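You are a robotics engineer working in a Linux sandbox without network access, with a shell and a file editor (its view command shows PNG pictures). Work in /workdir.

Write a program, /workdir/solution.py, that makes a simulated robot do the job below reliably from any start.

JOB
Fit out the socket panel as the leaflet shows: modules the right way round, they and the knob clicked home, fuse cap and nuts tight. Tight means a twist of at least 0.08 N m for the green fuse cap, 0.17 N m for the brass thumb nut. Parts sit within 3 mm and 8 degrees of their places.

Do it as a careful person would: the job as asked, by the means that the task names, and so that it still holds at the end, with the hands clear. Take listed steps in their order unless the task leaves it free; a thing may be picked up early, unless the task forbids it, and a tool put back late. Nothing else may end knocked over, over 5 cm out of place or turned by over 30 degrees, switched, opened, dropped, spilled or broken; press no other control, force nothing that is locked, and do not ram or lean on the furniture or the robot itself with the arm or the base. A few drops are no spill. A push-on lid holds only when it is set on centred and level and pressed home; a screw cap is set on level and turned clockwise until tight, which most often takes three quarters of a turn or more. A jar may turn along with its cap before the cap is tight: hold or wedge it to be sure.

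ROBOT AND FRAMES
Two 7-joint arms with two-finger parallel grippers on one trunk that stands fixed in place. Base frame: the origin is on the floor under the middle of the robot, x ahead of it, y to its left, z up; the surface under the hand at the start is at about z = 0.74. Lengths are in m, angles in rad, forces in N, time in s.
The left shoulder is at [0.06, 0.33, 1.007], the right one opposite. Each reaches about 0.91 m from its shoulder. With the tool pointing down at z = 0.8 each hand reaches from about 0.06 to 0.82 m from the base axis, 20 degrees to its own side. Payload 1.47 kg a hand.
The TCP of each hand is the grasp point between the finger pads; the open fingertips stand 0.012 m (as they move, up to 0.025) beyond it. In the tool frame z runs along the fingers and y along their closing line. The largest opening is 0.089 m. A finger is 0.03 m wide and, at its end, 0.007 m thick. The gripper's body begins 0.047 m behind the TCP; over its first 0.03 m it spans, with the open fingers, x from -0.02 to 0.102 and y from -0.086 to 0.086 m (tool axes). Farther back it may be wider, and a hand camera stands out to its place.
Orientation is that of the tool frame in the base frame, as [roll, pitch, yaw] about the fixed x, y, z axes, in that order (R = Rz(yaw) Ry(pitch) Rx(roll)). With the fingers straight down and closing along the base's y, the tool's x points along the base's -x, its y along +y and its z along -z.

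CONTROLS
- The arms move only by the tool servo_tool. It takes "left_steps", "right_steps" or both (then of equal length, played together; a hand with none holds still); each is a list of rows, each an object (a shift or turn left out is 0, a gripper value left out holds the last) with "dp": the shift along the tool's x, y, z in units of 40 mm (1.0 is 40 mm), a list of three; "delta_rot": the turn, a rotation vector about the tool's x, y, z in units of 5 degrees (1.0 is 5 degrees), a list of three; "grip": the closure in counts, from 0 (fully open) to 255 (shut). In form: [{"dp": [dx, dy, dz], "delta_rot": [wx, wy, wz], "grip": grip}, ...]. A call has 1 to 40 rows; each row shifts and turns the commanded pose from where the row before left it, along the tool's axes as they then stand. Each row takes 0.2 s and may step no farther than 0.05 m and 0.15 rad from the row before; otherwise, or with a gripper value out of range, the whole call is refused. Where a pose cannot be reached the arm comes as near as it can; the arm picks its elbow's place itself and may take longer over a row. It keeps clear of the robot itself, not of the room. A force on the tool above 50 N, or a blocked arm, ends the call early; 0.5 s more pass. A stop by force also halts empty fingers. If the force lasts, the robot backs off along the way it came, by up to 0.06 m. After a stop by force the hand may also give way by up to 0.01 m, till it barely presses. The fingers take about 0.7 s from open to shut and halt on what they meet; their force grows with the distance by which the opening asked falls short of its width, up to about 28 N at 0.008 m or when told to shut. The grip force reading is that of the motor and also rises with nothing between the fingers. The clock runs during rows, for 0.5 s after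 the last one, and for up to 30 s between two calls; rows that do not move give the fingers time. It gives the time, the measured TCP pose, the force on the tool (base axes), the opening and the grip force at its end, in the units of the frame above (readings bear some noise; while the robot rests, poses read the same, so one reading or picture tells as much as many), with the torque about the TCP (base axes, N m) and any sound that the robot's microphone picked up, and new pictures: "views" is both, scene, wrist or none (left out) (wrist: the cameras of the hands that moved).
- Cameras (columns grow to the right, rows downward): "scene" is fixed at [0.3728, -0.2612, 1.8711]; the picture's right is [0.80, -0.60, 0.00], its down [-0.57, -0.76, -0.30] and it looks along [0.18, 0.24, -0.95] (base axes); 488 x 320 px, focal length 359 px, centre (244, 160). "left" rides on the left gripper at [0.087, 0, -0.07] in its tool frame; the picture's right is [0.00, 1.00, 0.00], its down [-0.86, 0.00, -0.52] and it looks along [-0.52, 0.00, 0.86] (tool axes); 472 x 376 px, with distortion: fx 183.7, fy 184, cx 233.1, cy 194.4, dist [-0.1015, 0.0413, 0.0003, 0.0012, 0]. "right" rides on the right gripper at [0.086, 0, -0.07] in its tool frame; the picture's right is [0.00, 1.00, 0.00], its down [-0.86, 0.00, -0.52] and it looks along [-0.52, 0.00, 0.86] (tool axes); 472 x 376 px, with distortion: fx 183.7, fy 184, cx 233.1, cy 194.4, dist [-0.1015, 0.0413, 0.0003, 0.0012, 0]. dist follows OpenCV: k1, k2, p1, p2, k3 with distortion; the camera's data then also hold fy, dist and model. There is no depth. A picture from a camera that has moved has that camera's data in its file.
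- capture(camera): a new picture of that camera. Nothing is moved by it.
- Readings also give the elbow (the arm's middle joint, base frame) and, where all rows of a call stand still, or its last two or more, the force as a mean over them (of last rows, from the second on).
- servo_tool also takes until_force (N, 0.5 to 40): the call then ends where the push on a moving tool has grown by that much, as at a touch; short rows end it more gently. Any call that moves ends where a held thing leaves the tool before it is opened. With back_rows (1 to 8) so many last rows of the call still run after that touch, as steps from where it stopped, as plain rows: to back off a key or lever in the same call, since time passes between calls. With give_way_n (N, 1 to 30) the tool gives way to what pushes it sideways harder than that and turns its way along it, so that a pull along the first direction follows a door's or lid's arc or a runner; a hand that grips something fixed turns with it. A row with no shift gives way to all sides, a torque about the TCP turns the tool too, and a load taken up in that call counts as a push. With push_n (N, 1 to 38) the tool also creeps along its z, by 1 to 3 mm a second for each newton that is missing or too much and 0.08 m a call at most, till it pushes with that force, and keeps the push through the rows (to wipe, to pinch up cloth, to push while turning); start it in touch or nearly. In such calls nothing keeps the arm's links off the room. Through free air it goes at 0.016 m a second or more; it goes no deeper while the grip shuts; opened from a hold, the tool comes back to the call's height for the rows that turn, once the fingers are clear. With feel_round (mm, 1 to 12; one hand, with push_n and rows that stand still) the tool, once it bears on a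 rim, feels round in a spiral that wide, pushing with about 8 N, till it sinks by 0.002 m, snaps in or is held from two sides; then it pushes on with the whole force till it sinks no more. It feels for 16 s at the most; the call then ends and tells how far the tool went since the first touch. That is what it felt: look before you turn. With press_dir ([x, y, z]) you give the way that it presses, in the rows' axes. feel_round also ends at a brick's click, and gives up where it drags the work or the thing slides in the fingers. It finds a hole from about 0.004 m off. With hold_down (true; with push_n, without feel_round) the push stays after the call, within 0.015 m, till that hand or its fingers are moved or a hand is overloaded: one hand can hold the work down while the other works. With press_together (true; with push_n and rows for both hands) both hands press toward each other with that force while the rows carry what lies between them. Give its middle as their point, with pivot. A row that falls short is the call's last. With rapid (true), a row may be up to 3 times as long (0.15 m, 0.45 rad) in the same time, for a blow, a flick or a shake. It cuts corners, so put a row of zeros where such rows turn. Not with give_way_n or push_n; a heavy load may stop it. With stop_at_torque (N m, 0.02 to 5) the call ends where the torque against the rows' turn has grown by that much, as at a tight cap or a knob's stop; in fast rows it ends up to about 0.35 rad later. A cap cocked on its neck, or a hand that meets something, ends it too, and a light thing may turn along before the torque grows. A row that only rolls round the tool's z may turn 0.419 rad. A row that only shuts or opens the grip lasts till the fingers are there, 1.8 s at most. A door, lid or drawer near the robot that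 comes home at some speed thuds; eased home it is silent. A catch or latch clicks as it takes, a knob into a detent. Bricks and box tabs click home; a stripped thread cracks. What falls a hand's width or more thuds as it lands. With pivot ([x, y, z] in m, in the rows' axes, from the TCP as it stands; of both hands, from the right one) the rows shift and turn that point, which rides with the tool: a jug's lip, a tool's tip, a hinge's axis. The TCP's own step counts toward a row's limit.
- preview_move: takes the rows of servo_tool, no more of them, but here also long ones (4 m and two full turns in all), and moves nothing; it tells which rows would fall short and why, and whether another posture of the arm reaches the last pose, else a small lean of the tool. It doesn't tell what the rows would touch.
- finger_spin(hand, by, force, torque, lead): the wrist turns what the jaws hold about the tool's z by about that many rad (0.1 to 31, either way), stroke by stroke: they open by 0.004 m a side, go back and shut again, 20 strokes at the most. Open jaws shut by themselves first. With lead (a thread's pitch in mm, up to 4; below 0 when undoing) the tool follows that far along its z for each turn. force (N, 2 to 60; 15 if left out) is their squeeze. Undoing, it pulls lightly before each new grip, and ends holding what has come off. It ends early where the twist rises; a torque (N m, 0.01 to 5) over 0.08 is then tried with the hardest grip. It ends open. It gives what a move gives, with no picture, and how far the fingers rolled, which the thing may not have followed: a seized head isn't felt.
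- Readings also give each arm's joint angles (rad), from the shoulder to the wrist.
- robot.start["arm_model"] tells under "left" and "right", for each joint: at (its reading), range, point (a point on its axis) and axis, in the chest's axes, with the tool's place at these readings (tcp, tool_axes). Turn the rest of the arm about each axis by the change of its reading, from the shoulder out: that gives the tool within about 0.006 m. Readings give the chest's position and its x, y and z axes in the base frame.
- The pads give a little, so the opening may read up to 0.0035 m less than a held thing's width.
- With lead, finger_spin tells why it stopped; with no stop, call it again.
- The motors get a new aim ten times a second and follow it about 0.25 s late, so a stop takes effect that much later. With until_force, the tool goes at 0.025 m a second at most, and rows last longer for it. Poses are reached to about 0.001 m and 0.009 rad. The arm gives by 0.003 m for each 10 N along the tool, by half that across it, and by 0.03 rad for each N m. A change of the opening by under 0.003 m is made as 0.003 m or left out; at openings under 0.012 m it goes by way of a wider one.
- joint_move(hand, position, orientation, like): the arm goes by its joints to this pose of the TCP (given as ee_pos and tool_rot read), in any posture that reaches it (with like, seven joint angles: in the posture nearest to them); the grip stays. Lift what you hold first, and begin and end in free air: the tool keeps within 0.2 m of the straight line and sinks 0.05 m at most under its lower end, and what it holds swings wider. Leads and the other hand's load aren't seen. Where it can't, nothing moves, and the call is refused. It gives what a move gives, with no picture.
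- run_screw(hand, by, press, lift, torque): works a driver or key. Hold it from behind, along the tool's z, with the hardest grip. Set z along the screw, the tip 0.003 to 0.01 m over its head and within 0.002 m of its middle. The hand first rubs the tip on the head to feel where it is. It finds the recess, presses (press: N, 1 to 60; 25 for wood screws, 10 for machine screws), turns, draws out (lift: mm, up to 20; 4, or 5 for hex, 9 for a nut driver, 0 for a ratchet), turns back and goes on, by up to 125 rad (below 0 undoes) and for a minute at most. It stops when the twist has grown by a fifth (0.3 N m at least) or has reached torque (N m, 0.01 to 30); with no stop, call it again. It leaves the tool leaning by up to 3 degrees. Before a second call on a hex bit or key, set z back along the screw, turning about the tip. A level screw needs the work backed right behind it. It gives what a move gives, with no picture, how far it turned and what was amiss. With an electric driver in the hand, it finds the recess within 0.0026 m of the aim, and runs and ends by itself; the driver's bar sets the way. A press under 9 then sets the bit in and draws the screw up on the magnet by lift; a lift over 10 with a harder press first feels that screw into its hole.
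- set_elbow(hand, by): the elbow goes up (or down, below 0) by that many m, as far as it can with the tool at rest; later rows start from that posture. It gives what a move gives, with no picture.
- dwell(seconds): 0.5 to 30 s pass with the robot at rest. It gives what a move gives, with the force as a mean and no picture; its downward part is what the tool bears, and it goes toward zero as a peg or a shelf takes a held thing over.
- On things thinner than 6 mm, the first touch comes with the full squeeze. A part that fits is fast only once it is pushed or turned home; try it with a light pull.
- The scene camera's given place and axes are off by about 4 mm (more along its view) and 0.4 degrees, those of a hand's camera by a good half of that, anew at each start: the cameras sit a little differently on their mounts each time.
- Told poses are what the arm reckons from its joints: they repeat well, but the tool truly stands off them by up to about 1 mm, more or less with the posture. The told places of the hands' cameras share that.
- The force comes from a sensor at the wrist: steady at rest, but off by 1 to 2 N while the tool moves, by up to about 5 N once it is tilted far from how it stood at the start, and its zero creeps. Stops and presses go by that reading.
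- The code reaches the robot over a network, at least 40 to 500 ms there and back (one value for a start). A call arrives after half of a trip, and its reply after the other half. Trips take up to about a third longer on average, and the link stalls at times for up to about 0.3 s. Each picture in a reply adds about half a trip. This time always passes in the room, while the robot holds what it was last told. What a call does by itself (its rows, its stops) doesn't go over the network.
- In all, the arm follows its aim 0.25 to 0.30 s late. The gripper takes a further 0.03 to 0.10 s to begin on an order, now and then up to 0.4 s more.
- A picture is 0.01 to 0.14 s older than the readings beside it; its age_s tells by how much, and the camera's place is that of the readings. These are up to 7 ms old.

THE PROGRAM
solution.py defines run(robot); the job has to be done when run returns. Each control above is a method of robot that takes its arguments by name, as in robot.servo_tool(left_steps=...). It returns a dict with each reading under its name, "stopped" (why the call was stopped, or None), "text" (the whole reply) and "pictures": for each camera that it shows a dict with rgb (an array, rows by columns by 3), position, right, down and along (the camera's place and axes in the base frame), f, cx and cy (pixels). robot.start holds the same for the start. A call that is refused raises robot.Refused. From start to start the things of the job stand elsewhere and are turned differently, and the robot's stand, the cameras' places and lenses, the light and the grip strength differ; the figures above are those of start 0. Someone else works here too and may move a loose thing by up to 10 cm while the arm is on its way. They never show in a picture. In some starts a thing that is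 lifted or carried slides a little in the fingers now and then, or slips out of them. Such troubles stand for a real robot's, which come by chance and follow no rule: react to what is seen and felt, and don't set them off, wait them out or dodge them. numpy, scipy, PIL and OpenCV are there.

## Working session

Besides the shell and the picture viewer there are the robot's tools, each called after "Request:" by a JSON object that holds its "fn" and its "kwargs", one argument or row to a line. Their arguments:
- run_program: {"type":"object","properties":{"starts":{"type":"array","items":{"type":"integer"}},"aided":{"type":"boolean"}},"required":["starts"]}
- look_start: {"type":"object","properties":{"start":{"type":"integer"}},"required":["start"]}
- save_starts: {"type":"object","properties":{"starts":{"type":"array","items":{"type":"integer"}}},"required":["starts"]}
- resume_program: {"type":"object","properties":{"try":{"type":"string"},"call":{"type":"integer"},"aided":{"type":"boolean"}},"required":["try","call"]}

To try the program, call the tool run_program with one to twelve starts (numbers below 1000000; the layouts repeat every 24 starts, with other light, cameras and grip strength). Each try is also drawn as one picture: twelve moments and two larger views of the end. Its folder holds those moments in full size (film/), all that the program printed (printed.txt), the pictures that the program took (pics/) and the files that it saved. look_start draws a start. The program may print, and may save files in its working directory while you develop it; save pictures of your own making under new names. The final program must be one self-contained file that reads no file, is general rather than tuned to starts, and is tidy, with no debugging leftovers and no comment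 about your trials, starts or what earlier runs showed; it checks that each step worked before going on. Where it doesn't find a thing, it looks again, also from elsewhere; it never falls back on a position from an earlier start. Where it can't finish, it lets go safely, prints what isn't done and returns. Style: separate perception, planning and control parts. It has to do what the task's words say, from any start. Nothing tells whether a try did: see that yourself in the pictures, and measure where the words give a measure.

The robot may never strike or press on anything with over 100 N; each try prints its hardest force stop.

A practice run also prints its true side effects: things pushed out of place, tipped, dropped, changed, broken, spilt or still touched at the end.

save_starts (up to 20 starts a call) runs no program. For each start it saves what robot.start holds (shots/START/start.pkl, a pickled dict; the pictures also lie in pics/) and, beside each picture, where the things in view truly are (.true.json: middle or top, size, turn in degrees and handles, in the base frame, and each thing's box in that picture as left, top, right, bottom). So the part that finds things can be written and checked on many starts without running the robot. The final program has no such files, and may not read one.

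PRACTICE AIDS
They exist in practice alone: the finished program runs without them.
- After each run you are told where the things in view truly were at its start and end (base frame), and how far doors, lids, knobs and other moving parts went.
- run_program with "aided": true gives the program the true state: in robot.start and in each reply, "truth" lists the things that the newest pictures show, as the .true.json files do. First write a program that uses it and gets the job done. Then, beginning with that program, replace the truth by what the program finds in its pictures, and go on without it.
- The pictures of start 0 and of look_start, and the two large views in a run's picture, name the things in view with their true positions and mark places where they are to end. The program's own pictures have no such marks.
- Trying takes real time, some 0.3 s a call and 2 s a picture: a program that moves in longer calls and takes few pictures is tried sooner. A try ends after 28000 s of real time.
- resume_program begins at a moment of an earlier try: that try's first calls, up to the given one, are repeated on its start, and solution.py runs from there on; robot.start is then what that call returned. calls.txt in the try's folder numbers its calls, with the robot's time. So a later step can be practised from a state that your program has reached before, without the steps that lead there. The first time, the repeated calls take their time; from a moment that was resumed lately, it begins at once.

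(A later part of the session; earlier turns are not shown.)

View /workdir/v/nuts.png

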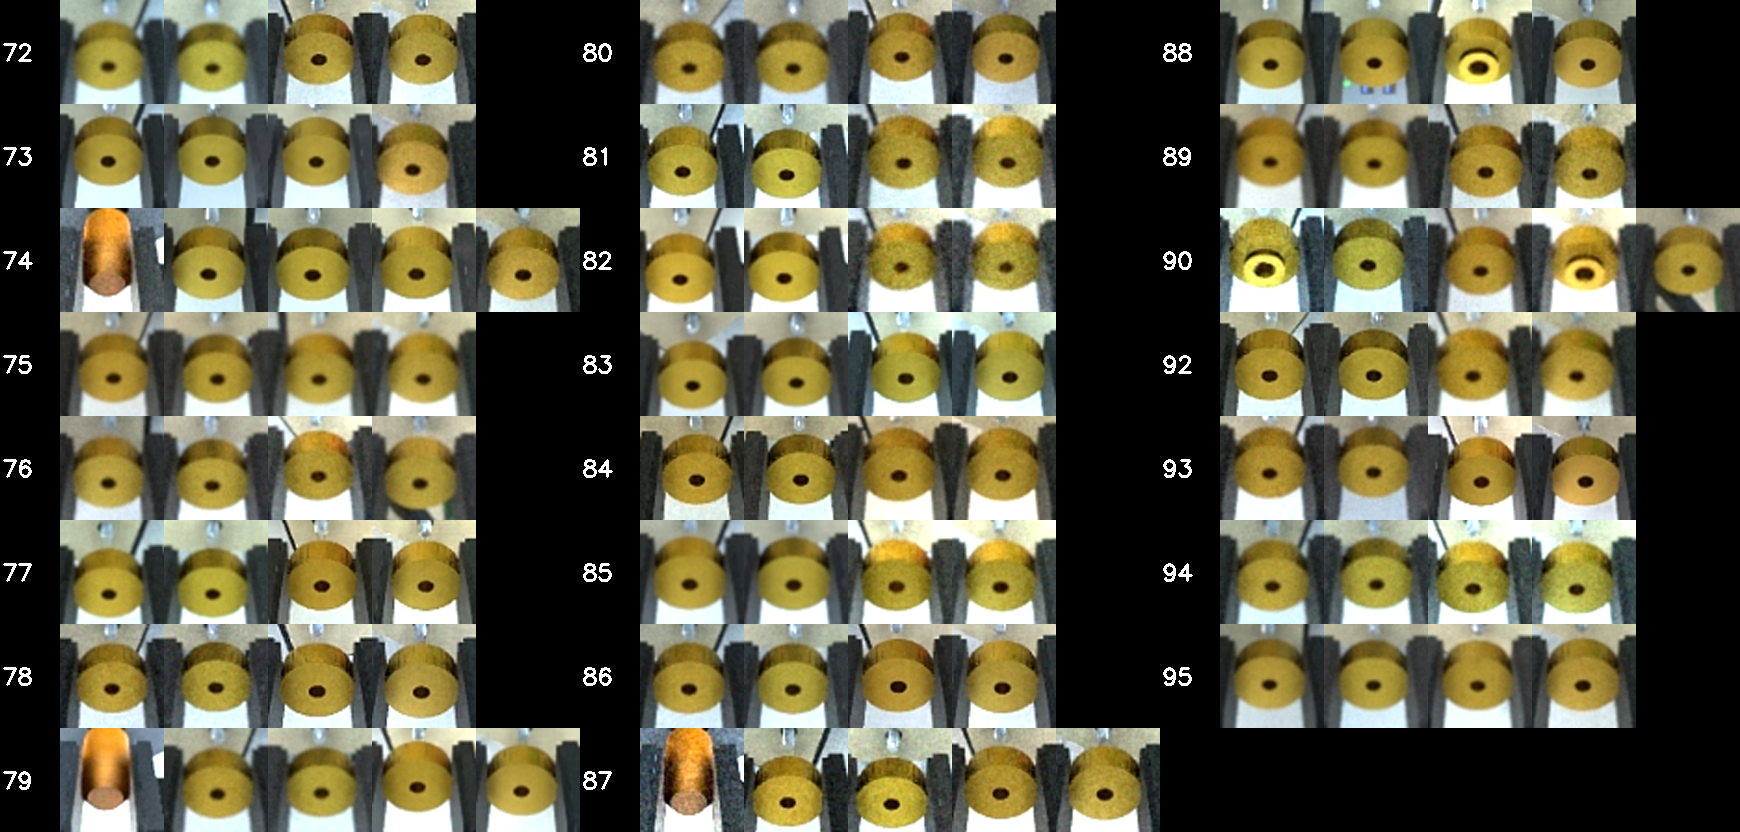

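```bash
cd /workdir && wc -l src/*.py && cat src/10_head.py src/15_things.py
```

```text
   196 src/10_head.py
   144 src/15_things.py
    40 src/17_hand.py
   227 src/20_view.py
    92 src/25_panel.py
   373 src/27_parts.py
   155 src/29_bench.py
   485 src/30_plan.py
   166 src/40_control.py
   472 src/50_job.py
  2350 total
"""Fits out the socket panel as its leaflet shows.

The file has five parts: the shapes of the things, perception, planning, control, and the job itself.
Lengths are in metres. A thing's own frame has its origin in the middle of its foot and z up; on the
panel, x points to the row of wide bays and y to the end with the fuse holder. The mark of a module
lies on its own +x side, so a fitted module has the axes of the panel.
"""
import copy
from dataclasses import dataclass, field
from functools import cache

import cv2
import numpy as np
from scipy import ndimage
from scipy.optimize import least_squares
from scipy.sparse.csgraph import dijkstra
from scipy.spatial import ConvexHull
from scipy.spatial.transform import Rotation

MM = 0.001
DEG = np.pi / 180
EX, EY, EZ = np.eye(3)
TABLE_Z = 0.74


# ======================================================================================================
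# Geometry and shapes
# ======================================================================================================

def unit(v):
    v = np.asarray(v, float)
    return v / np.maximum(np.linalg.norm(v, axis=-1, keepdims=True), 1e-12)


def wrap(angle):
    return (angle + np.pi) % (2 * np.pi) - np.pi


def turn(vector):
    """The rotation matrix of a rotation vector."""
    return cv2.Rodrigues(np.asarray(vector, float))[0]


def turn_vector(matrix):
    return Rotation.from_matrix(matrix).as_rotvec()


def turn_onto(a, b):
    """The smallest rotation that takes direction a onto direction b."""
    axis = np.cross(a, b)
    return turn(unit(axis) * np.arctan2(np.linalg.norm(axis), a @ b))


def angle_between(a, b):
    return float(np.arccos(np.clip(unit(a) @ unit(b), -1, 1)))


def heading(v):
    return float(np.arctan2(v[1], v[0]))


class Pose:
    """A rigid transform: rotation matrix R and position p."""

    def __init__(self, R=None, p=(0, 0, 0)):
        self.R = np.eye(3) if R is None else np.asarray(R, float)
        self.p = np.asarray(p, float)

    def __call__(self, points):
        return np.asarray(points, float) @ self.R.T + self.p

    def __mul__(self, other):
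        return Pose(self.R @ other.R, self(other.p))

    def inverse(self):
        return Pose(self.R.T, -self.R.T @ self.p)

    def shifted(self, by):
        return Pose(self.R, self.p + by)

    def turned(self, R, about):
        return Pose(R @ self.R, about + R @ (self.p - about))


def level_pose(x, y, z, yaw=0.0):
    return Pose(turn(yaw * EZ), (x, y, z))


class Solid:
    """A convex body, given by its corners."""

    def __init__(self, corners):
        self.corners = np.asarray(corners, float)
        self.hull = ConvexHull(self.corners)
        self.planes = np.unique(self.hull.equations.round(7), axis=0)

    def creases(self):
        """Yields the ends of each edge and the normals of the two faces that meet in it."""
        hull = self.hull
        for face, neighbours in enumerate(hull.neighbors):
            for k, other in enumerate(neighbours):
                normals = hull.equations[[face, other], :3]
                if other > face and normals[0] @ normals[1] < 0.9999:
                    yield self.corners[np.delete(hull.simplices[face], k)], normals

    def hides(self, points, eye):
        """Which of the points the body hides from the eye."""
        depth = points @ self.planes[:, :3].T + self.planes[:, 3] + 0.3 * MM
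        rate = (eye - points) @ self.planes[:, :3].T
        cross = -depth / np.where(np.abs(rate) < 1e-9, 1e-9, rate)
        enters = np.where(rate < 0, cross, 0).max(axis=1)
        leaves = np.where(rate >= 0, cross, 1).min(axis=1)
        return np.maximum(enters, 0) < np.minimum(leaves, 1)


def rectangle(size_x, size_y, z, x=0.0, y=0.0):
    """The corners of a level rectangle, anticlockwise; sizes are given in mm, as in all shapes."""
    signs = [(1, 1), (-1, 1), (-1, -1), (1, -1)]
    return np.array([(x + a * size_x / 2, y + b * size_y / 2, z) for a, b in signs]) * MM


def circle(diameter, z, x=0.0, y=0.0, count=24):
    a = np.arange(count) * 2 * np.pi / count
    return np.stack([x + diameter / 2 * np.cos(a), y + diameter / 2 * np.sin(a), np.full(count, z)], axis=1) * MM


def block(size_x, size_y, low, high, x=0.0, y=0.0):
    return Solid(np.vstack([rectangle(size_x, size_y, z, x, y) for z in (low, high)]))


def cylinder(diameter, low, high, x=0.0, y=0.0):
    return Solid(np.vstack([circle(diameter, z, x, y) for z in (low, high)]))


def surface_points(solids, spacing):
    """Points all over the faces of the solids."""
    points = []
    for solid in solids:
        for a, b, c in solid.corners[solid.hull.simplices]:
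            count = int(max(np.linalg.norm(b - a), np.linalg.norm(c - a), np.linalg.norm(c - b)) / spacing) + 1
            i, j = np.triu_indices(count + 1)
            points.append(a + np.outer(j - i, b - a) / count + np.outer(i, c - a) / count)
    points = np.vstack(points)
    return points[np.unique(np.rint(points / spacing * 1.5), axis=0, return_index=True)[1]]


class Shape:
    """Convex solids, with outlines drawn on their upper faces, as the points along their edges.

    An outline is a loop of corners and a shade: -1 where its inside is darker than what surrounds it,
    +1 where it is lighter, 0 where either may be.
    """

    def __init__(self, solids, outlines=(), spacing=2.5 * MM, edges=None):
        self.solids = list(solids)
        self.corners = np.vstack([solid.corners for solid in self.solids])
        self.low, self.high = self.corners.min(axis=0), self.corners.max(axis=0)
        self.centre = (self.low + self.high) / 2
        if edges is None:
            rows = []
            for solid in self.solids:
                for ends, normals in solid.creases():
                    rows += self._sample(ends, normals, 0, spacing)
            for loop, shade in outlines:
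                for ends in zip(loop, np.roll(loop, -1, axis=0)):
                    rows += self._sample(ends, (EZ, EZ), shade, spacing)
            edges = [np.array(column) for column in zip(*rows)]
        self.points, self.along, self.face_a, self.face_b, self.shade = edges
        bend = (self.face_a * self.face_b).sum(axis=1)
        self.rounded = (bend > 0.9) & (bend < 0.99999)

    @staticmethod
    def _sample(ends, normals, shade, spacing):
        a, b = ends
        count = max(1, round(np.linalg.norm(b - a) / spacing))
        return [(a + (b - a) * (k + 0.5) / count, unit(b - a), *normals, shade) for k in range(count)]

    @classmethod
    def joined(cls, members, near, radius):
        """One shape of several shapes at their poses, with only the edges within radius of a point."""
        solids = [Solid(pose(solid.corners)) for shape, pose in members for solid in shape.solids]
        edges = [(pose(s.points), s.along @ pose.R.T, s.face_a @ pose.R.T, s.face_b @ pose.R.T, s.shade)
                 for s, pose in members]
        edges = [np.concatenate(column) for column in zip(*edges)]
        keep = np.linalg.norm(edges[0] - near, axis=1) < radius
        return cls(solids, edges=[column[keep] for column in edges])

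    def seen_from(self, eye):
        """The indices of the edge points that show from the eye, which is given in the shape's frame."""
        sight = unit(eye - self.points)
        a, b = (sight * self.face_a).sum(axis=1), (sight * self.face_b).sum(axis=1)
        index = np.flatnonzero(np.where(self.rounded, a * b < 0, np.maximum(a, b) > 0.12))
        if len(self.solids) > 1:
            for solid in self.solids:
                index = index[~solid.hides(self.points[index], eye)]
        return index


@dataclass(eq=False)
class Kind:
    """A kind of part.

    colour is in units of the bench top's. marks are the discs (x, y, diameter, shade) on its face, at
    height face; bore is the diameter of a hole in its foot alone. While it is being fitted, the fingers
    must stay grip_height over its foot.
    """
    name: str
    solids: list
    colour: tuple
    grip_height: float
    marks: list = ()
    face: float = 0.0
    windows: list = ()
    round: bool = False
    bore: float = 0.0

    def __post_init__(self):
        outlines = [(circle(size, self.face, x, y, 12), shade) for x, y, size, shade in self.marks if size > 5]
        outlines += [(loop, 0) for loop in self.windows]
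        self.shape = Shape(self.solids, outlines, spacing=(4 if self.windows else 2) * MM)
        self.body = Shape(self.solids[:1])
        self.size = self.body.high - self.body.low
        self.skin = surface_points(self.solids[:1], (12 if self.windows else 8) * MM)


def switch(name, colour):
    rocker = np.vstack([rectangle(24, 15, 31), rectangle(24, 15, 33.4) + np.outer([-1, 1, 1, -1], 1.5 * MM * EZ)])
    return Kind(name, [block(32, 22, 0, 31), Solid(rocker)], colour, 19, [(7, 0, 6.5, -1)], 32.6)


PANEL_HEIGHT, BAY_DEPTH, PLATE_THICKNESS = 30, 16, 8
WIDE_ROW, NARROW_ROW = 33.5, -33.5
COLUMNS = [142.5 - 57 * k for k in range(6)]
STUDS = [(x, y) for y in (-190, 190) for x in (NARROW_ROW, WIDE_ROW)]
BAYS = ([rectangle(42.8, 42.8, PANEL_HEIGHT, WIDE_ROW, y) for y in COLUMNS[1:]]
        + [rectangle(32.8, 22.8, PANEL_HEIGHT, NARROW_ROW, y) for y in COLUMNS[:1] + COLUMNS[2:]]
        + [circle(18.6, PANEL_HEIGHT, NARROW_ROW, COLUMNS[1])])
PANEL = Shape([block(138, 420, 0, PANEL_HEIGHT), cylinder(18.4, PANEL_HEIGHT, 48, WIDE_ROW, COLUMNS[0])],
              [(loop, -1) for loop in BAYS], spacing=3 * MM)
PANEL_FITTINGS = Shape([cylinder(6, PANEL_HEIGHT, 50, x, y) for x, y in STUDS]
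                       + [block(24, 464, 0, 8), block(12, 36, 0, 22, 30, -226)])
RACK = Shape([block(160, 9, 0, 12, 42, y) for y in (-113, 113)] + [block(12, 220, 0, 6, 42)])

WHITE, CREAM = (1.25, 1.23, 1.22), (1.16, 1.08, 0.9)
MODULE_BODY = block(42, 42, 0, 32)
DIAL = [(r * np.cos(a), r * np.sin(a), 2.2, 1) for a in np.arange(-135, 136, 27) * DEG for r in (14.7, 17.3)]
ROUND_THE_SHAFT = cylinder(10, 30, 44)
PORTS = [(x, y, 5, -0.5) for x in (3.5, -7.5) for y in (-5, 0, 5)]
STUD_HOLES = [circle(7, PLATE_THICKNESS, 0, y, 8) for y in (-190, 190)]

SOCKET = Kind("socket", [MODULE_BODY], WHITE, 19, [(10, 0, 8, -1), (-8, 9, 5.6, -1), (-8, -9, 5.6, -1)], 32)
CHARGER = Kind("charger", [MODULE_BODY], (0.43, 0.47, 0.57), 19, PORTS + [(14, 0, 5, 1)], 32)
TIMER = Kind("timer", [MODULE_BODY, cylinder(6, 32, 42)], (0.23, 0.4, 0.68), 19, DIAL, 32)
WHITE_SWITCH = switch("white switch", WHITE)
RED_SWITCH = switch("red switch", (0.82, 0.24, 0.24))
PILOT = Kind("pilot light", [Solid(np.vstack([circle(18, 0), circle(18, 29.5), circle(12, 33)]))],
             (1.0, 0.6, 0.24), 18.5, round=True)
KNOB = Kind("timer knob", [cylinder(24, 0, 16)], (0.26, 0.28, 0.32), 3, round=True, bore=7)
FUSE = Kind("fuse", [cylinder(6, 0, 32)], (1.15, 1.07, 1.0), 20.5, round=True)
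FUSE_STAND = Kind("fuse stand", [block(40, 40, 0, 14), cylinder(6, 14, 36)], (0.78, 0.62, 0.42), 3)
FUSE_IN_STAND = Pose(p=4 * MM * EZ)
CAP = Kind("fuse cap", [cylinder(24.8, 0, 27.5)], (0.22, 0.54, 0.34), 12, round=True, bore=19)
NUT = Kind("thumb nut", [cylinder(24.8, 0, 13)], (0.68, 0.55, 0.19), 3, round=True)
NARROW_PLATE = Kind("narrow plate", [block(46, 410, 0, PLATE_THICKNESS)], CREAM, 1, windows=(
    [rectangle(34, 24, PLATE_THICKNESS, 0, y) for y in COLUMNS[:1] + COLUMNS[2:]]
    + [circle(20, PLATE_THICKNESS, 0, COLUMNS[1])] + STUD_HOLES))
WIDE_PLATE = Kind("wide plate", [block(56, 410, 0, PLATE_THICKNESS)], CREAM, 1, windows=(
    [rectangle(44, 44, PLATE_THICKNESS, 0, y) for y in COLUMNS[1:]]
    + [circle(28, PLATE_THICKNESS, 0, COLUMNS[0])] + STUD_HOLES))
PLATES = (NARROW_PLATE, WIDE_PLATE)


@dataclass(eq=False)
class Part:
    """A part where it was last seen.

    sure tells that its way round is known, perched that it has fallen onto or against something.
    stand is the part that it stands in.
    """
    kind: Kind
    pose: Pose
    match: float = 1.0
    sure: bool = False
    views: list = field(default_factory=list)
    perched: bool = False
    stand: object = None

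    @property
    def centre(self):
        return self.pose(self.kind.body.centre)

    @property
    def corners(self):
        return self.pose(self.kind.shape.corners)

    @property
    def upright(self):
        return self.pose.R[2, 2] > 0.9


@dataclass(eq=False)
class Seat:
    """A place of the leaflet, in mm in the panel's frame.

    The part's foot passes rim on its way in and ends at foot; within entered of that it has found its way.
    A thread has so many turns of this pitch, and is tight at this torque.
    """
    kind: Kind
    x: float
    y: float
    foot: float
    rim: float
    entered: float
    fastening: str
    torque: float = 0.0
    pitch: float = 0.0
    turns: int = 0

    @property
    def pose(self):
        return Pose(p=np.array([self.x, self.y, self.foot]) * MM)

    def __str__(self):
        return f"the {self.kind.name} at {self.y:.0f} mm in the {'wide' if self.x > 0 else 'narrow'} row"


def bay(kind, row, column):
    return Seat(kind, row, COLUMNS[column], PANEL_HEIGHT - BAY_DEPTH, PANEL_HEIGHT, 12, "click")


LEAFLET = ([bay(SOCKET, WIDE_ROW, column) for column in (2, 3, 4)]
           + [bay(CHARGER, WIDE_ROW, 5), bay(TIMER, WIDE_ROW, 1)]
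           + [bay(WHITE_SWITCH, NARROW_ROW, column) for column in (5, 4, 3, 2)]
           + [bay(PILOT, NARROW_ROW, 1), bay(RED_SWITCH, NARROW_ROW, 0)]
           + [Seat(KNOB, WIDE_ROW, COLUMNS[1], 47, 56, 6, "click"),
              Seat(FUSE, WIDE_ROW, COLUMNS[0], 30, 48, 9, "loose"),
              Seat(CAP, WIDE_ROW, COLUMNS[0], 39, 62, 7.5, "thread", 0.08, 2, 3),
              Seat(NARROW_PLATE, NARROW_ROW, 0, 30, 50, 2.5, "loose"),
              Seat(WIDE_PLATE, WIDE_ROW, 0, 30, 67, 2.5, "loose")]
           + [Seat(NUT, x, y, 38, 50, 14, "thread", 0.17, 0.8, 6) for x, y in STUDS])
```

```bash
cd /workdir && cat src/27_parts.py
```

```text
GOOD_MATCH, FAIR_MATCH = 0.32, 0.22
WARMTH, LIGHTNESS = (1, -1, 0), (0, 0, 1)  # weights of the colour traits


def colour_traits(colours):
    logs = np.log(np.asarray(colours) + 0.03)
    return np.stack([logs[..., 0] - logs[..., 1], logs[..., 2] - logs[..., 1], logs.mean(axis=-1)], axis=-1)


def likeness(kind, colours):
    """How much the colours, from 0 to 1, are those of the kind."""
    own = colour_traits(kind.colour)
    off = colour_traits(colours) - own
    tint = np.linalg.norm(off[..., :2], axis=-1) / (0.06 + 0.25 * np.linalg.norm(own[:2]))
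    shade = np.minimum(off[..., 2], 0) / 0.13 if kind.colour == WHITE else off[..., 2] / 0.35
    return np.exp(-0.5 * (tint ** 2 + shade ** 2))


def likeness_at(kind, view, pixels):
    gain = sample(view.local_gain, pixels / 4) if kind.colour == WHITE else 1
    return likeness(kind, gain * view.colours(pixels))


def best_views(points, views, count=3):
    """The views that show the point, or the points, largest."""
    points, sizes = np.atleast_2d(points), {}
    for view in views:
        pixels = view.project(points)
        sizes[view] = (view.inside(pixels, 12) & view.shows(points, pixels)) @ view.pixel_size(points) ** -2
    return sorted((view for view in views if sizes[view]), key=sizes.get, reverse=True)[:count]


def blend(points, views, measure):
    """The mean of measure(view, pixels) at the points, over the views that show them; close views count most."""
    total, weights = 0.0, 0.02
    for view in views:
        pixels = view.project(points)
        weight = view.is_open(pixels) * (MM / view.pixel_size(points)) ** 2
        total, weights = total + weight * measure(view, pixels), weights + weight
    return total / weights


def sightings(kind, views, grid, floor):
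    """The places on the grid, best first, where a patch of the kind's colour and size lies over the floor."""
    points = grid.at_height(floor + 0.7 * kind.size[2])
    shares = blend(points, views, lambda view, pixels: likeness_at(kind, view, pixels))
    patches = ndimage.white_tophat(shares, size=round(0.07 / grid.cell))
    if kind.colour == WHITE:  # white hardly stands out from the bench top, but its dark marks do
        face = grid.at_height(floor + kind.face * MM)
        light = blend(face, views, lambda view, pixels: view.colours(pixels).mean(axis=-1))
        around = ndimage.grey_closing(light, size=round(0.012 / grid.cell))
        patches += 5 * np.maximum(around - light - 0.2, 0) * (around > 0.8)
    patches = ndimage.gaussian_filter(patches, kind.size[:2].mean() / 4 / grid.cell)
    peaks = (patches == ndimage.maximum_filter(patches, size=round(0.022 / grid.cell))) & (patches > 0.1)
    return points[peaks][np.argsort(-patches[peaks])]


def resting(kind, R, centre, floor):
    """The pose of a part that is turned by R and rests on the floor, with its middle over centre."""
    p = centre - R @ kind.body.centre
    return Pose(R, (p[0], p[1], floor - (kind.shape.corners @ R[2]).min()))


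def rests(kind):
    """The turns that give the kind's plain body all its different looks on a level top."""
    steps = np.arange(0, 180, 10) * DEG
    square = abs(kind.size[0] - kind.size[1]) < MM
    standing = [turn(yaw * EZ) for yaw in (steps[:1] if kind.round else steps[:9] if square else steps)]
    if kind is FUSE_STAND:
        return standing
    if kind is TIMER:  # face down, it stands or leans on its shaft
        standing += [R @ turn(np.pi * EX) for R in standing]
        standing += [turn(yaw * EZ) @ turn(tilt * DEG * EX) for yaw in steps for tilt in (-151, 151)]
    return standing + [turn(yaw * EZ) @ turn(np.pi / 2 * EX) for yaw in steps]


def ways_round(kind):
    """The turns about its middle that leave the kind's plain body much the same."""
    if kind in (NUT, FUSE, FUSE_STAND):
        return [np.eye(3)]
    if kind.round:
        return [np.eye(3), turn(np.pi * EX)]
    return [Q for Q in Rotation.create_group("O").as_matrix().round()
            if np.abs(np.abs(Q) @ kind.size - kind.size).max() < 3 * MM]


def colour_match(kind, pose, views):
    """How much, from 0 to 1, the part's upper side has the kind's colour."""
    points = pose(kind.body.centre + (kind.body.points - kind.body.centre) * 0.75)
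    points = points[points[:, 2] >= np.percentile(points[:, 2], 70) - 0.1 * MM]
    values = []
    for view in views:
        pixels = view.project(points)
        values.append(likeness_at(kind, view, pixels[view.shows(points, pixels)]))
    values = np.concatenate(values + [[]])
    return float(values.sum() / (len(values) + 1))


def face_evidence(kind, pose, views):
    """Above 0 where the views show the marks on the part's face, below 0 where they show it without them."""
    xy = np.mgrid[-20:21, -20:21].reshape(2, -1).T
    xy = xy[(np.abs(xy) <= kind.size[:2] / MM / 2 - 2.5).all(axis=1)]
    pattern = sum(shade * np.clip(0.5 + (size / 2 - np.linalg.norm(xy - (x, y), axis=1)) / 2.5, 0, 1)
                  for x, y, size, shade in kind.marks)
    points = pose(np.c_[xy, np.full(len(xy), kind.face)] * MM)
    middle, evidence = points.mean(axis=0), 0.0
    channel = 0 if kind in (RED_SWITCH, TIMER) else 1  # their marks stand out most in the red channel
    shifts = 0.8 * np.mgrid[-1:2, -1:2].reshape(2, -1, 1).transpose(1, 2, 0)
    for view in views:
        facing = unit(view.eye - middle) @ pose.R[:, 2]
        pixels = view.project(points)
        shown = view.shows(points, pixels)
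        if facing > 0.3 and shown.mean() > 0.8:
            if kind is TIMER:
                shown &= ~ROUND_THE_SHAFT.hides(pose.inverse()(points), pose.inverse()(view.eye))
            wanted = unit(pattern[shown] - pattern[shown].mean())
            seen = view.colours(pixels[shown] + shifts)[..., channel]
            contrast = np.hypot(seen.std(axis=1), 0.008 + 0.017 * seen.mean()) * np.sqrt(len(wanted))
            agreement = (seen @ wanted / contrast).max()
            evidence += (agreement - 0.35) * min(1.0, facing * (1.3 * MM / view.pixel_size(middle)) ** 2)
    return evidence


def bore_evidence(kind, pose, views):
    """Above 0 where the views show a dark bore in the part's foot or a plain top, below 0 for the reverse."""
    evidence = 0.0
    for z, outward in ((0, -1), (kind.size[2] / MM, 1)):
        rings = pose([circle(size, z) for size in (0.4 * kind.bore, (kind.bore + kind.size[0] / MM) / 2)])
        middle = rings[0].mean(axis=0)
        for view in views:
            facing, pixels = outward * unit(view.eye - middle) @ pose.R[:, 2], view.project(rings)
            if facing > 0.45 and view.shows(rings[0], pixels[0]).all():
                inner, outer = np.median(view.colours(pixels).mean(axis=2), axis=1)
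                plain = min(inner / np.clip(outer, 0.02, 1.2 * np.mean(kind.colour)), 1.0)
                evidence += outward * (plain - 0.62) * min(1.0, facing * (1.3 * MM / view.pixel_size(middle)) ** 2)
    return evidence


def outline_misfit(kind, pose, view):
    """By how many pixels one end of a coloured part is blunter or sharper than its shape would show."""
    drawn = view.project(pose(kind.shape.corners))
    spans = [np.arange(low - 3, high + 3, 0.25) for low, high in zip(drawn.min(axis=0), drawn.max(axis=0))]
    pixels = np.dstack(np.meshgrid(*spans))
    seen = pixels[ndimage.binary_opening(likeness_at(kind, view, pixels) > 0.2, iterations=2)]
    if len(seen) == 0:
        return 0.0
    ways = circle(2000, 0, count=32)[:, :2].T
    gaps = np.fft.rfft((seen @ ways).max(axis=0) - (drawn @ ways).max(axis=0)) / 16
    return float(np.linalg.norm(gaps[3:8:2]))


def settle(kind, pose, views, shape=None):
    shape = shape or kind.shape
    return fit_pose(shape, pose, views, level_spread(2 * MM, 5 * DEG), (2.5, 1.5, 1.2))


def orient(part):
    """Decides from the part's views which way round it is; face down only once all other faces look blank."""
    kind, floor = part.kind, part.corners[:, 2].min()
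    views = best_views(part.centre, part.views, 8)
    options = []
    for Q in ways_round(kind):
        pose = settle(kind, resting(kind, part.pose.R @ Q, part.centre, floor), views[:3])
        if kind.marks:
            evidence = -0.25 if pose.R[2, 2] < -0.5 else face_evidence(kind, pose, views) + 0.02 * pose.R[2, 2]
        elif kind.bore:
            evidence = bore_evidence(kind, pose, views)
        else:
            evidence = -sum(outline_misfit(kind, pose, view) * (0.8 * MM / view.pixel_size(part.centre)) ** 2
                            for view in views[:3]) / 3
        options.append((evidence, pose))
    options.sort(key=lambda option: -option[0])
    part.pose = options[0][1]
    lead = options[0][0] - options[1][0] if len(options) > 1 else np.inf
    part.sure = lead > 0.2 and (options[0][0] > 0.2 or not kind.marks)


def part_match(kind, pose, views):
    return edge_match(kind.body, pose, views) * np.sqrt(colour_match(kind, pose, views))


def examine(kind, place, views, floor, follow=True):
    """The part of this kind that best explains what the views show at the place, or just beside it."""
    near = best_views(place, views)
    if not near:
        return None
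    radius = 1.5 * MM * round(kind.size.max() / (4 * MM))
    tries = [slide_search(kind.body, resting(kind, R, place, floor), near, radius, 1.5 * MM) for R in rests(kind)]
    tries.sort(key=lambda t: -t[0])
    poses = [settle(kind, pose, near, kind.body) for _, pose in tries[:8 if tries[0][0] > 0.2 else 1]]
    matches = [part_match(kind, pose, near) for pose in poses]
    found = [Part(kind, poses[int(np.argmax(matches))], max(matches), views=list(views))]
    if follow and found[0].match > 0.17 and np.linalg.norm((found[0].centre - place)[:2]) > 0.5 * radius:
        found.append(examine(kind, found[0].centre, views, floor, False))
    return max(filter(None, found), key=lambda part: part.match)


def fit_any_way(shape, starts, views, radius, ways, count):
    """Poses for a shape that may lie tilted: the starts that slide into place best, each fitted freely."""
    tries = sorted((slide_search(shape, start, views, radius, ways=ways) for start in starts), key=lambda t: -t[0])
    spread = np.repeat([4 * MM, 20 * DEG], 3)
    return [fit_pose(shape, pose, views, spread, (5, 4, 3, 3, 2, 2, 1.5)) for _, pose in tries[:count]]


def examine_perched(kind, place, views):
    """The part of this kind that best explains the views, with its middle near the place and turned any way."""
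    turns = rests(kind) + list(Rotation.random(40 if kind.round else 160, random_state=0).as_matrix())
    starts = [Pose(R, place - R @ kind.body.centre) for R in turns]
    poses = fit_any_way(kind.body, starts, views, 12 * MM, (EX, EY, EZ), 16)
    matches = [part_match(kind, pose, views) for pose in poses]
    return Part(kind, poses[int(np.argmax(matches))], max(matches), True, perched=True)


def plate_match(kind, pose, views):
    rails = pose([(x * (kind.size[0] / 2 - 3 * MM), y, 4 * MM) for x in (-1, 1) for y in np.linspace(-0.2, 0.2, 40)])
    colour = np.mean(blend(rails, views, lambda view, pixels: likeness_at(kind, view, pixels)))
    return edge_match(kind.shape, pose, views) * min(1.0, colour / 0.2)


def find_plate(kind, views, floors, others):
    """The plate of this kind, lying on one of the floors or else perched, or None. others are plates that are known."""
    masks = {view: np.float32(likeness(kind, view.colours()) * ~view.covered_by(others, 2)) for view in views}

    def roughs(z):
        rough = find_slab(views, masks, kind.shape, kind.windows, z)
        return [rough * level_pose(0, 0, z - kind.size[2], yaw) for yaw in (0, np.pi)]

    def lies_flat(pose):
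        lowest = np.sort(pose(kind.body.corners)[:, 2])[:4]
        return any(np.abs(lowest - floor).max() < 2.5 * MM for floor in floors)

    starts = [rough.shifted((floor - floors[0]) * EZ) for rough in roughs(floors[0] + kind.size[2]) for floor in floors]
    near = best_views(starts[0](kind.skin), views, 5)
    poses = [settle_slab(kind.shape, start, near) for start in starts]
    found = [Part(kind, pose, plate_match(kind, pose, near), True) for pose in poses]
    if max(plate.match for plate in found) < 0.6:
        for z in TABLE_Z + np.arange(14, 65, 12) * MM:
            starts = [rough * Pose(turn(np.array([pitch, roll, 0]) * DEG)) for rough in roughs(z)
                      for pitch in (-4, 0, 4) for roll in range(-80, 81, 20)]
            near = best_views(starts[0](kind.skin), views, 5)
            found += [Part(kind, pose, plate_match(kind, pose, near) - 0.08, True, perched=True)
                      for pose in fit_any_way(kind.shape, starts, near, 24 * MM, (EX, EY), 5) if not lies_flat(pose)]
    plate = max(found, key=lambda plate: plate.match)
    if plate.pose.R[2, 2] < 0:
        plate.pose = plate.pose.turned(turn(np.pi * plate.pose.R[:, 1]), plate.centre)
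    return plate if plate.match > 0.33 else None


def trait_map(views, points, known, weights, limit):
    """A weighted sum of the colour traits at the points, kept within limit, with the known shapes blanked."""
    def measure(view, pixels):
        traits = colour_traits(view.colours()) * ~view.covered_by(known, 2)[..., None]
        return sample(np.clip(traits @ np.float32(weights), -limit, limit), pixels)

    return np.float32(blend(points, views, measure))


def find_standing_fuse(views, grid, known, bare):
    """What looks most like the fuse standing on a bare cell of the grid: a bluish top over a dark foot."""
    dips = []
    for z, weights, limit, size in ((2 * MM, LIGHTNESS, 1.0, 0.02), (31.5 * MM, WARMTH, 0.15, 0.011)):
        image = trait_map(views, grid.at_height(TABLE_Z + z), known, weights, limit)
        image = ndimage.gaussian_filter(image, 1.5 * MM / grid.cell)
        width = 2 * round(size / grid.cell / 2) + 1
        dips.append(np.minimum(*(ndimage.black_tophat(image, size) for size in ((1, width), (width, 1)))))
    match = bare * np.sqrt(np.minimum(dips[0], 6 * dips[1]) * np.minimum(dips[1], dips[0]))
    at = np.unravel_index(match.argmax(), grid.shape)
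    return Part(FUSE, level_pose(*grid.xy[at], TABLE_Z), np.tanh(6 * match[at]), True, list(views))


def find_lying_fuse(views, grid, known, bare):
    """What looks most like the fuse lying on a bare cell of the grid: a light cream middle between bluish ends."""
    def mean(image, weights):
        return cv2.filter2D(image, -1, weights / weights.sum())

    points, found = grid.at_height(TABLE_Z + 4 * MM), []
    tint, light = trait_map(views, points, known, WARMTH, 0.15), trait_map(views, points, known, LIGHTNESS, 2.0)
    reach = round(0.022 / grid.cell)
    offsets = np.dstack(np.mgrid[-reach:reach + 1, -reach:reach + 1]) * grid.cell / MM
    for yaw in np.arange(0, 180, 3) * DEG:
        along, across = np.moveaxis(offsets @ turn(yaw * EZ)[:2, :2], -1, 0)
        window = (abs(along) < 20) & (abs(across) < 9)
        rod = np.interp(abs(along), (8, 10, 15, 17), (1, -0.7, -0.7, 0)) * np.interp(abs(across), (1.5, 4), (1, 0))
        level, square = mean(tint, window), mean(tint ** 2, window)
        pattern = window * (rod - rod[window].mean()) / rod[window].std() / window.sum()
        match = cv2.filter2D(tint, -1, pattern) / np.sqrt(np.maximum(square - level ** 2, 0) + 0.02 ** 2)
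        for way in (-1, 1):
            match -= np.clip(0.12 + 3 * (mean(tint, np.maximum(-rod, 0) * (along * way > 0)) - level), 0, 1)
        flanks = window & (abs(along) < 10) & (abs(across) > 4)
        match -= np.clip(0.2 - 2 * (mean(light, np.maximum(rod, 0)) - mean(light, flanks)), 0, 1)
        at = np.unravel_index((bare * match).argmax(), grid.shape)
        pose = resting(FUSE, turn(yaw * EZ) @ turn(np.pi / 2 * EY), np.r_[grid.xy[at], 0], TABLE_Z)
        found.append(Part(FUSE, pose, bare[at] * match[at] - 0.08, True, list(views)))
    return max(found, key=lambda part: part.match)


def find_again(part, view, known=()):
    """Fits the part anew, near where it was among the known shapes; tells whether the view shows it there."""
    kind, views = part.kind, [view]
    shape = kind.shape if part.sure else kind.body

    def merit(pose):
        marks = face_evidence(kind, pose, views) if kind.marks and part.sure else 0
        moved = np.linalg.norm(pose(shape.centre) - part.pose(shape.centre))
        return edge_match(shape, pose, views) + 0.3 * marks - 5 * moved + (colour_match(kind, pose, views) > 0.08)

    if kind in PLATES:
        pose = settle_slab(kind.shape, part.pose, views)
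        there = edge_match(kind.shape, pose, views) > 0.4
    elif kind is FUSE:
        grid = Grid(0.7 * MM, part.centre[:2] - 0.035, part.centre[:2] + 0.035)
        finder = find_standing_fuse if part.upright else find_lying_fuse
        found = finder(part.views + views, grid, known, np.linalg.norm(grid.xy - part.centre[:2], axis=2) < 0.012)
        pose = max((found.pose, found.pose.turned(turn(np.pi * EZ), found.centre)),
                   key=lambda pose: pose.R[:, 2] @ part.pose.R[:, 2])
        there = found.match > 0.15 and np.linalg.norm(pose.p - part.pose.p) < 7 * MM
    else:
        turns = (0,) if kind.round and part.upright else (-12, -6, 0, 6, 12)
        starts = [slide_search(shape, part.pose.turned(turn(yaw * DEG * EZ), part.centre), views, 20 * MM, 1.2 * MM)[1]
                  for yaw in turns]
        pose = max((settle(kind, start, views, shape) for start in starts + [part.pose]), key=merit)
        edges = max(edge_match(kind.body, pose, views), edge_match(shape, pose, views))
        there = edges > 0.35 and colour_match(kind, pose, views) > 0.08
        if kind.round and part.upright:
            pose = Pose(part.pose.R, pose.p)
    if there:
        part.pose = pose
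        part.views.append(view)
    return there


def find_held(kind, expected, view):
    """The pose of a held part, which may have slid down between the pads; a plate may also have turned there.

    One view does not tell a slide from a shift toward the camera's side, and of the two a slide is likelier.
    """
    if kind is FUSE:  # its metal ends hardly show between the fingers
        return expected
    axes = view.tool.R
    shifts, turns = ((2, 0.4, 0.5), (0.4, 2, 0.4)) if kind in PLATES else ((1.5, 0.3, 0.01), (0.01, 0.01, 0.01))
    spread = np.r_[np.multiply(shifts, MM), np.multiply(turns, DEG)]
    moves = [x * MM * axes[:, 0] for x in range(-3, 2)] + [-slid * MM * EZ for slid in range(2, 13)]
    merits = [edge_match(kind.shape, expected.shifted(move), [view], soft=True) - 5 * np.linalg.norm(move)
              - 0.035 * (move[2] < -1.9 * MM) for move in moves]
    return fit_pose(kind.shape, expected.shifted(moves[np.argmax(merits)]), [view], spread, axes=axes)


def clutter_heights(views, known, grid):
    """How high things reach that are neither the bench top nor among the known shapes."""
    masks = []
    for view in views:
        traits = colour_traits(cv2.GaussianBlur(view.colours(), (0, 0), 1))
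        edges = view.steepness() > 5 * view.noise
        mask = np.uint8((np.linalg.norm(traits[..., :2], axis=2) > 0.13) | (traits[..., 2] < -0.8) | edges)
        mask[view.covered_by(known, 3)] = 0
        masks.append(cv2.morphologyEx(mask, cv2.MORPH_CLOSE, np.ones((13, 13), np.uint8)).astype(np.float32))
    heights, step = np.full(grid.shape, TABLE_Z), 12 * MM
    solid = np.ones(grid.shape, bool)
    for level in range(16):
        points = grid.at_height(TABLE_Z + (level + 0.5) * step)[solid]
        seen, covered = np.zeros(len(points)), np.zeros(len(points))
        for view, mask in zip(views, masks):
            pixels = view.project(points)
            shown = view.is_open(pixels) * (MM / view.pixel_size(points)) ** 2
            seen += shown
            covered += shown * sample(mask, pixels)
        solid[solid] = (covered >= 0.75 * seen) & ((seen > 0) | (level > 0))
        heights[solid] += step
        if not solid.any():
            break
    return np.where(solid, 1.05, heights)
```

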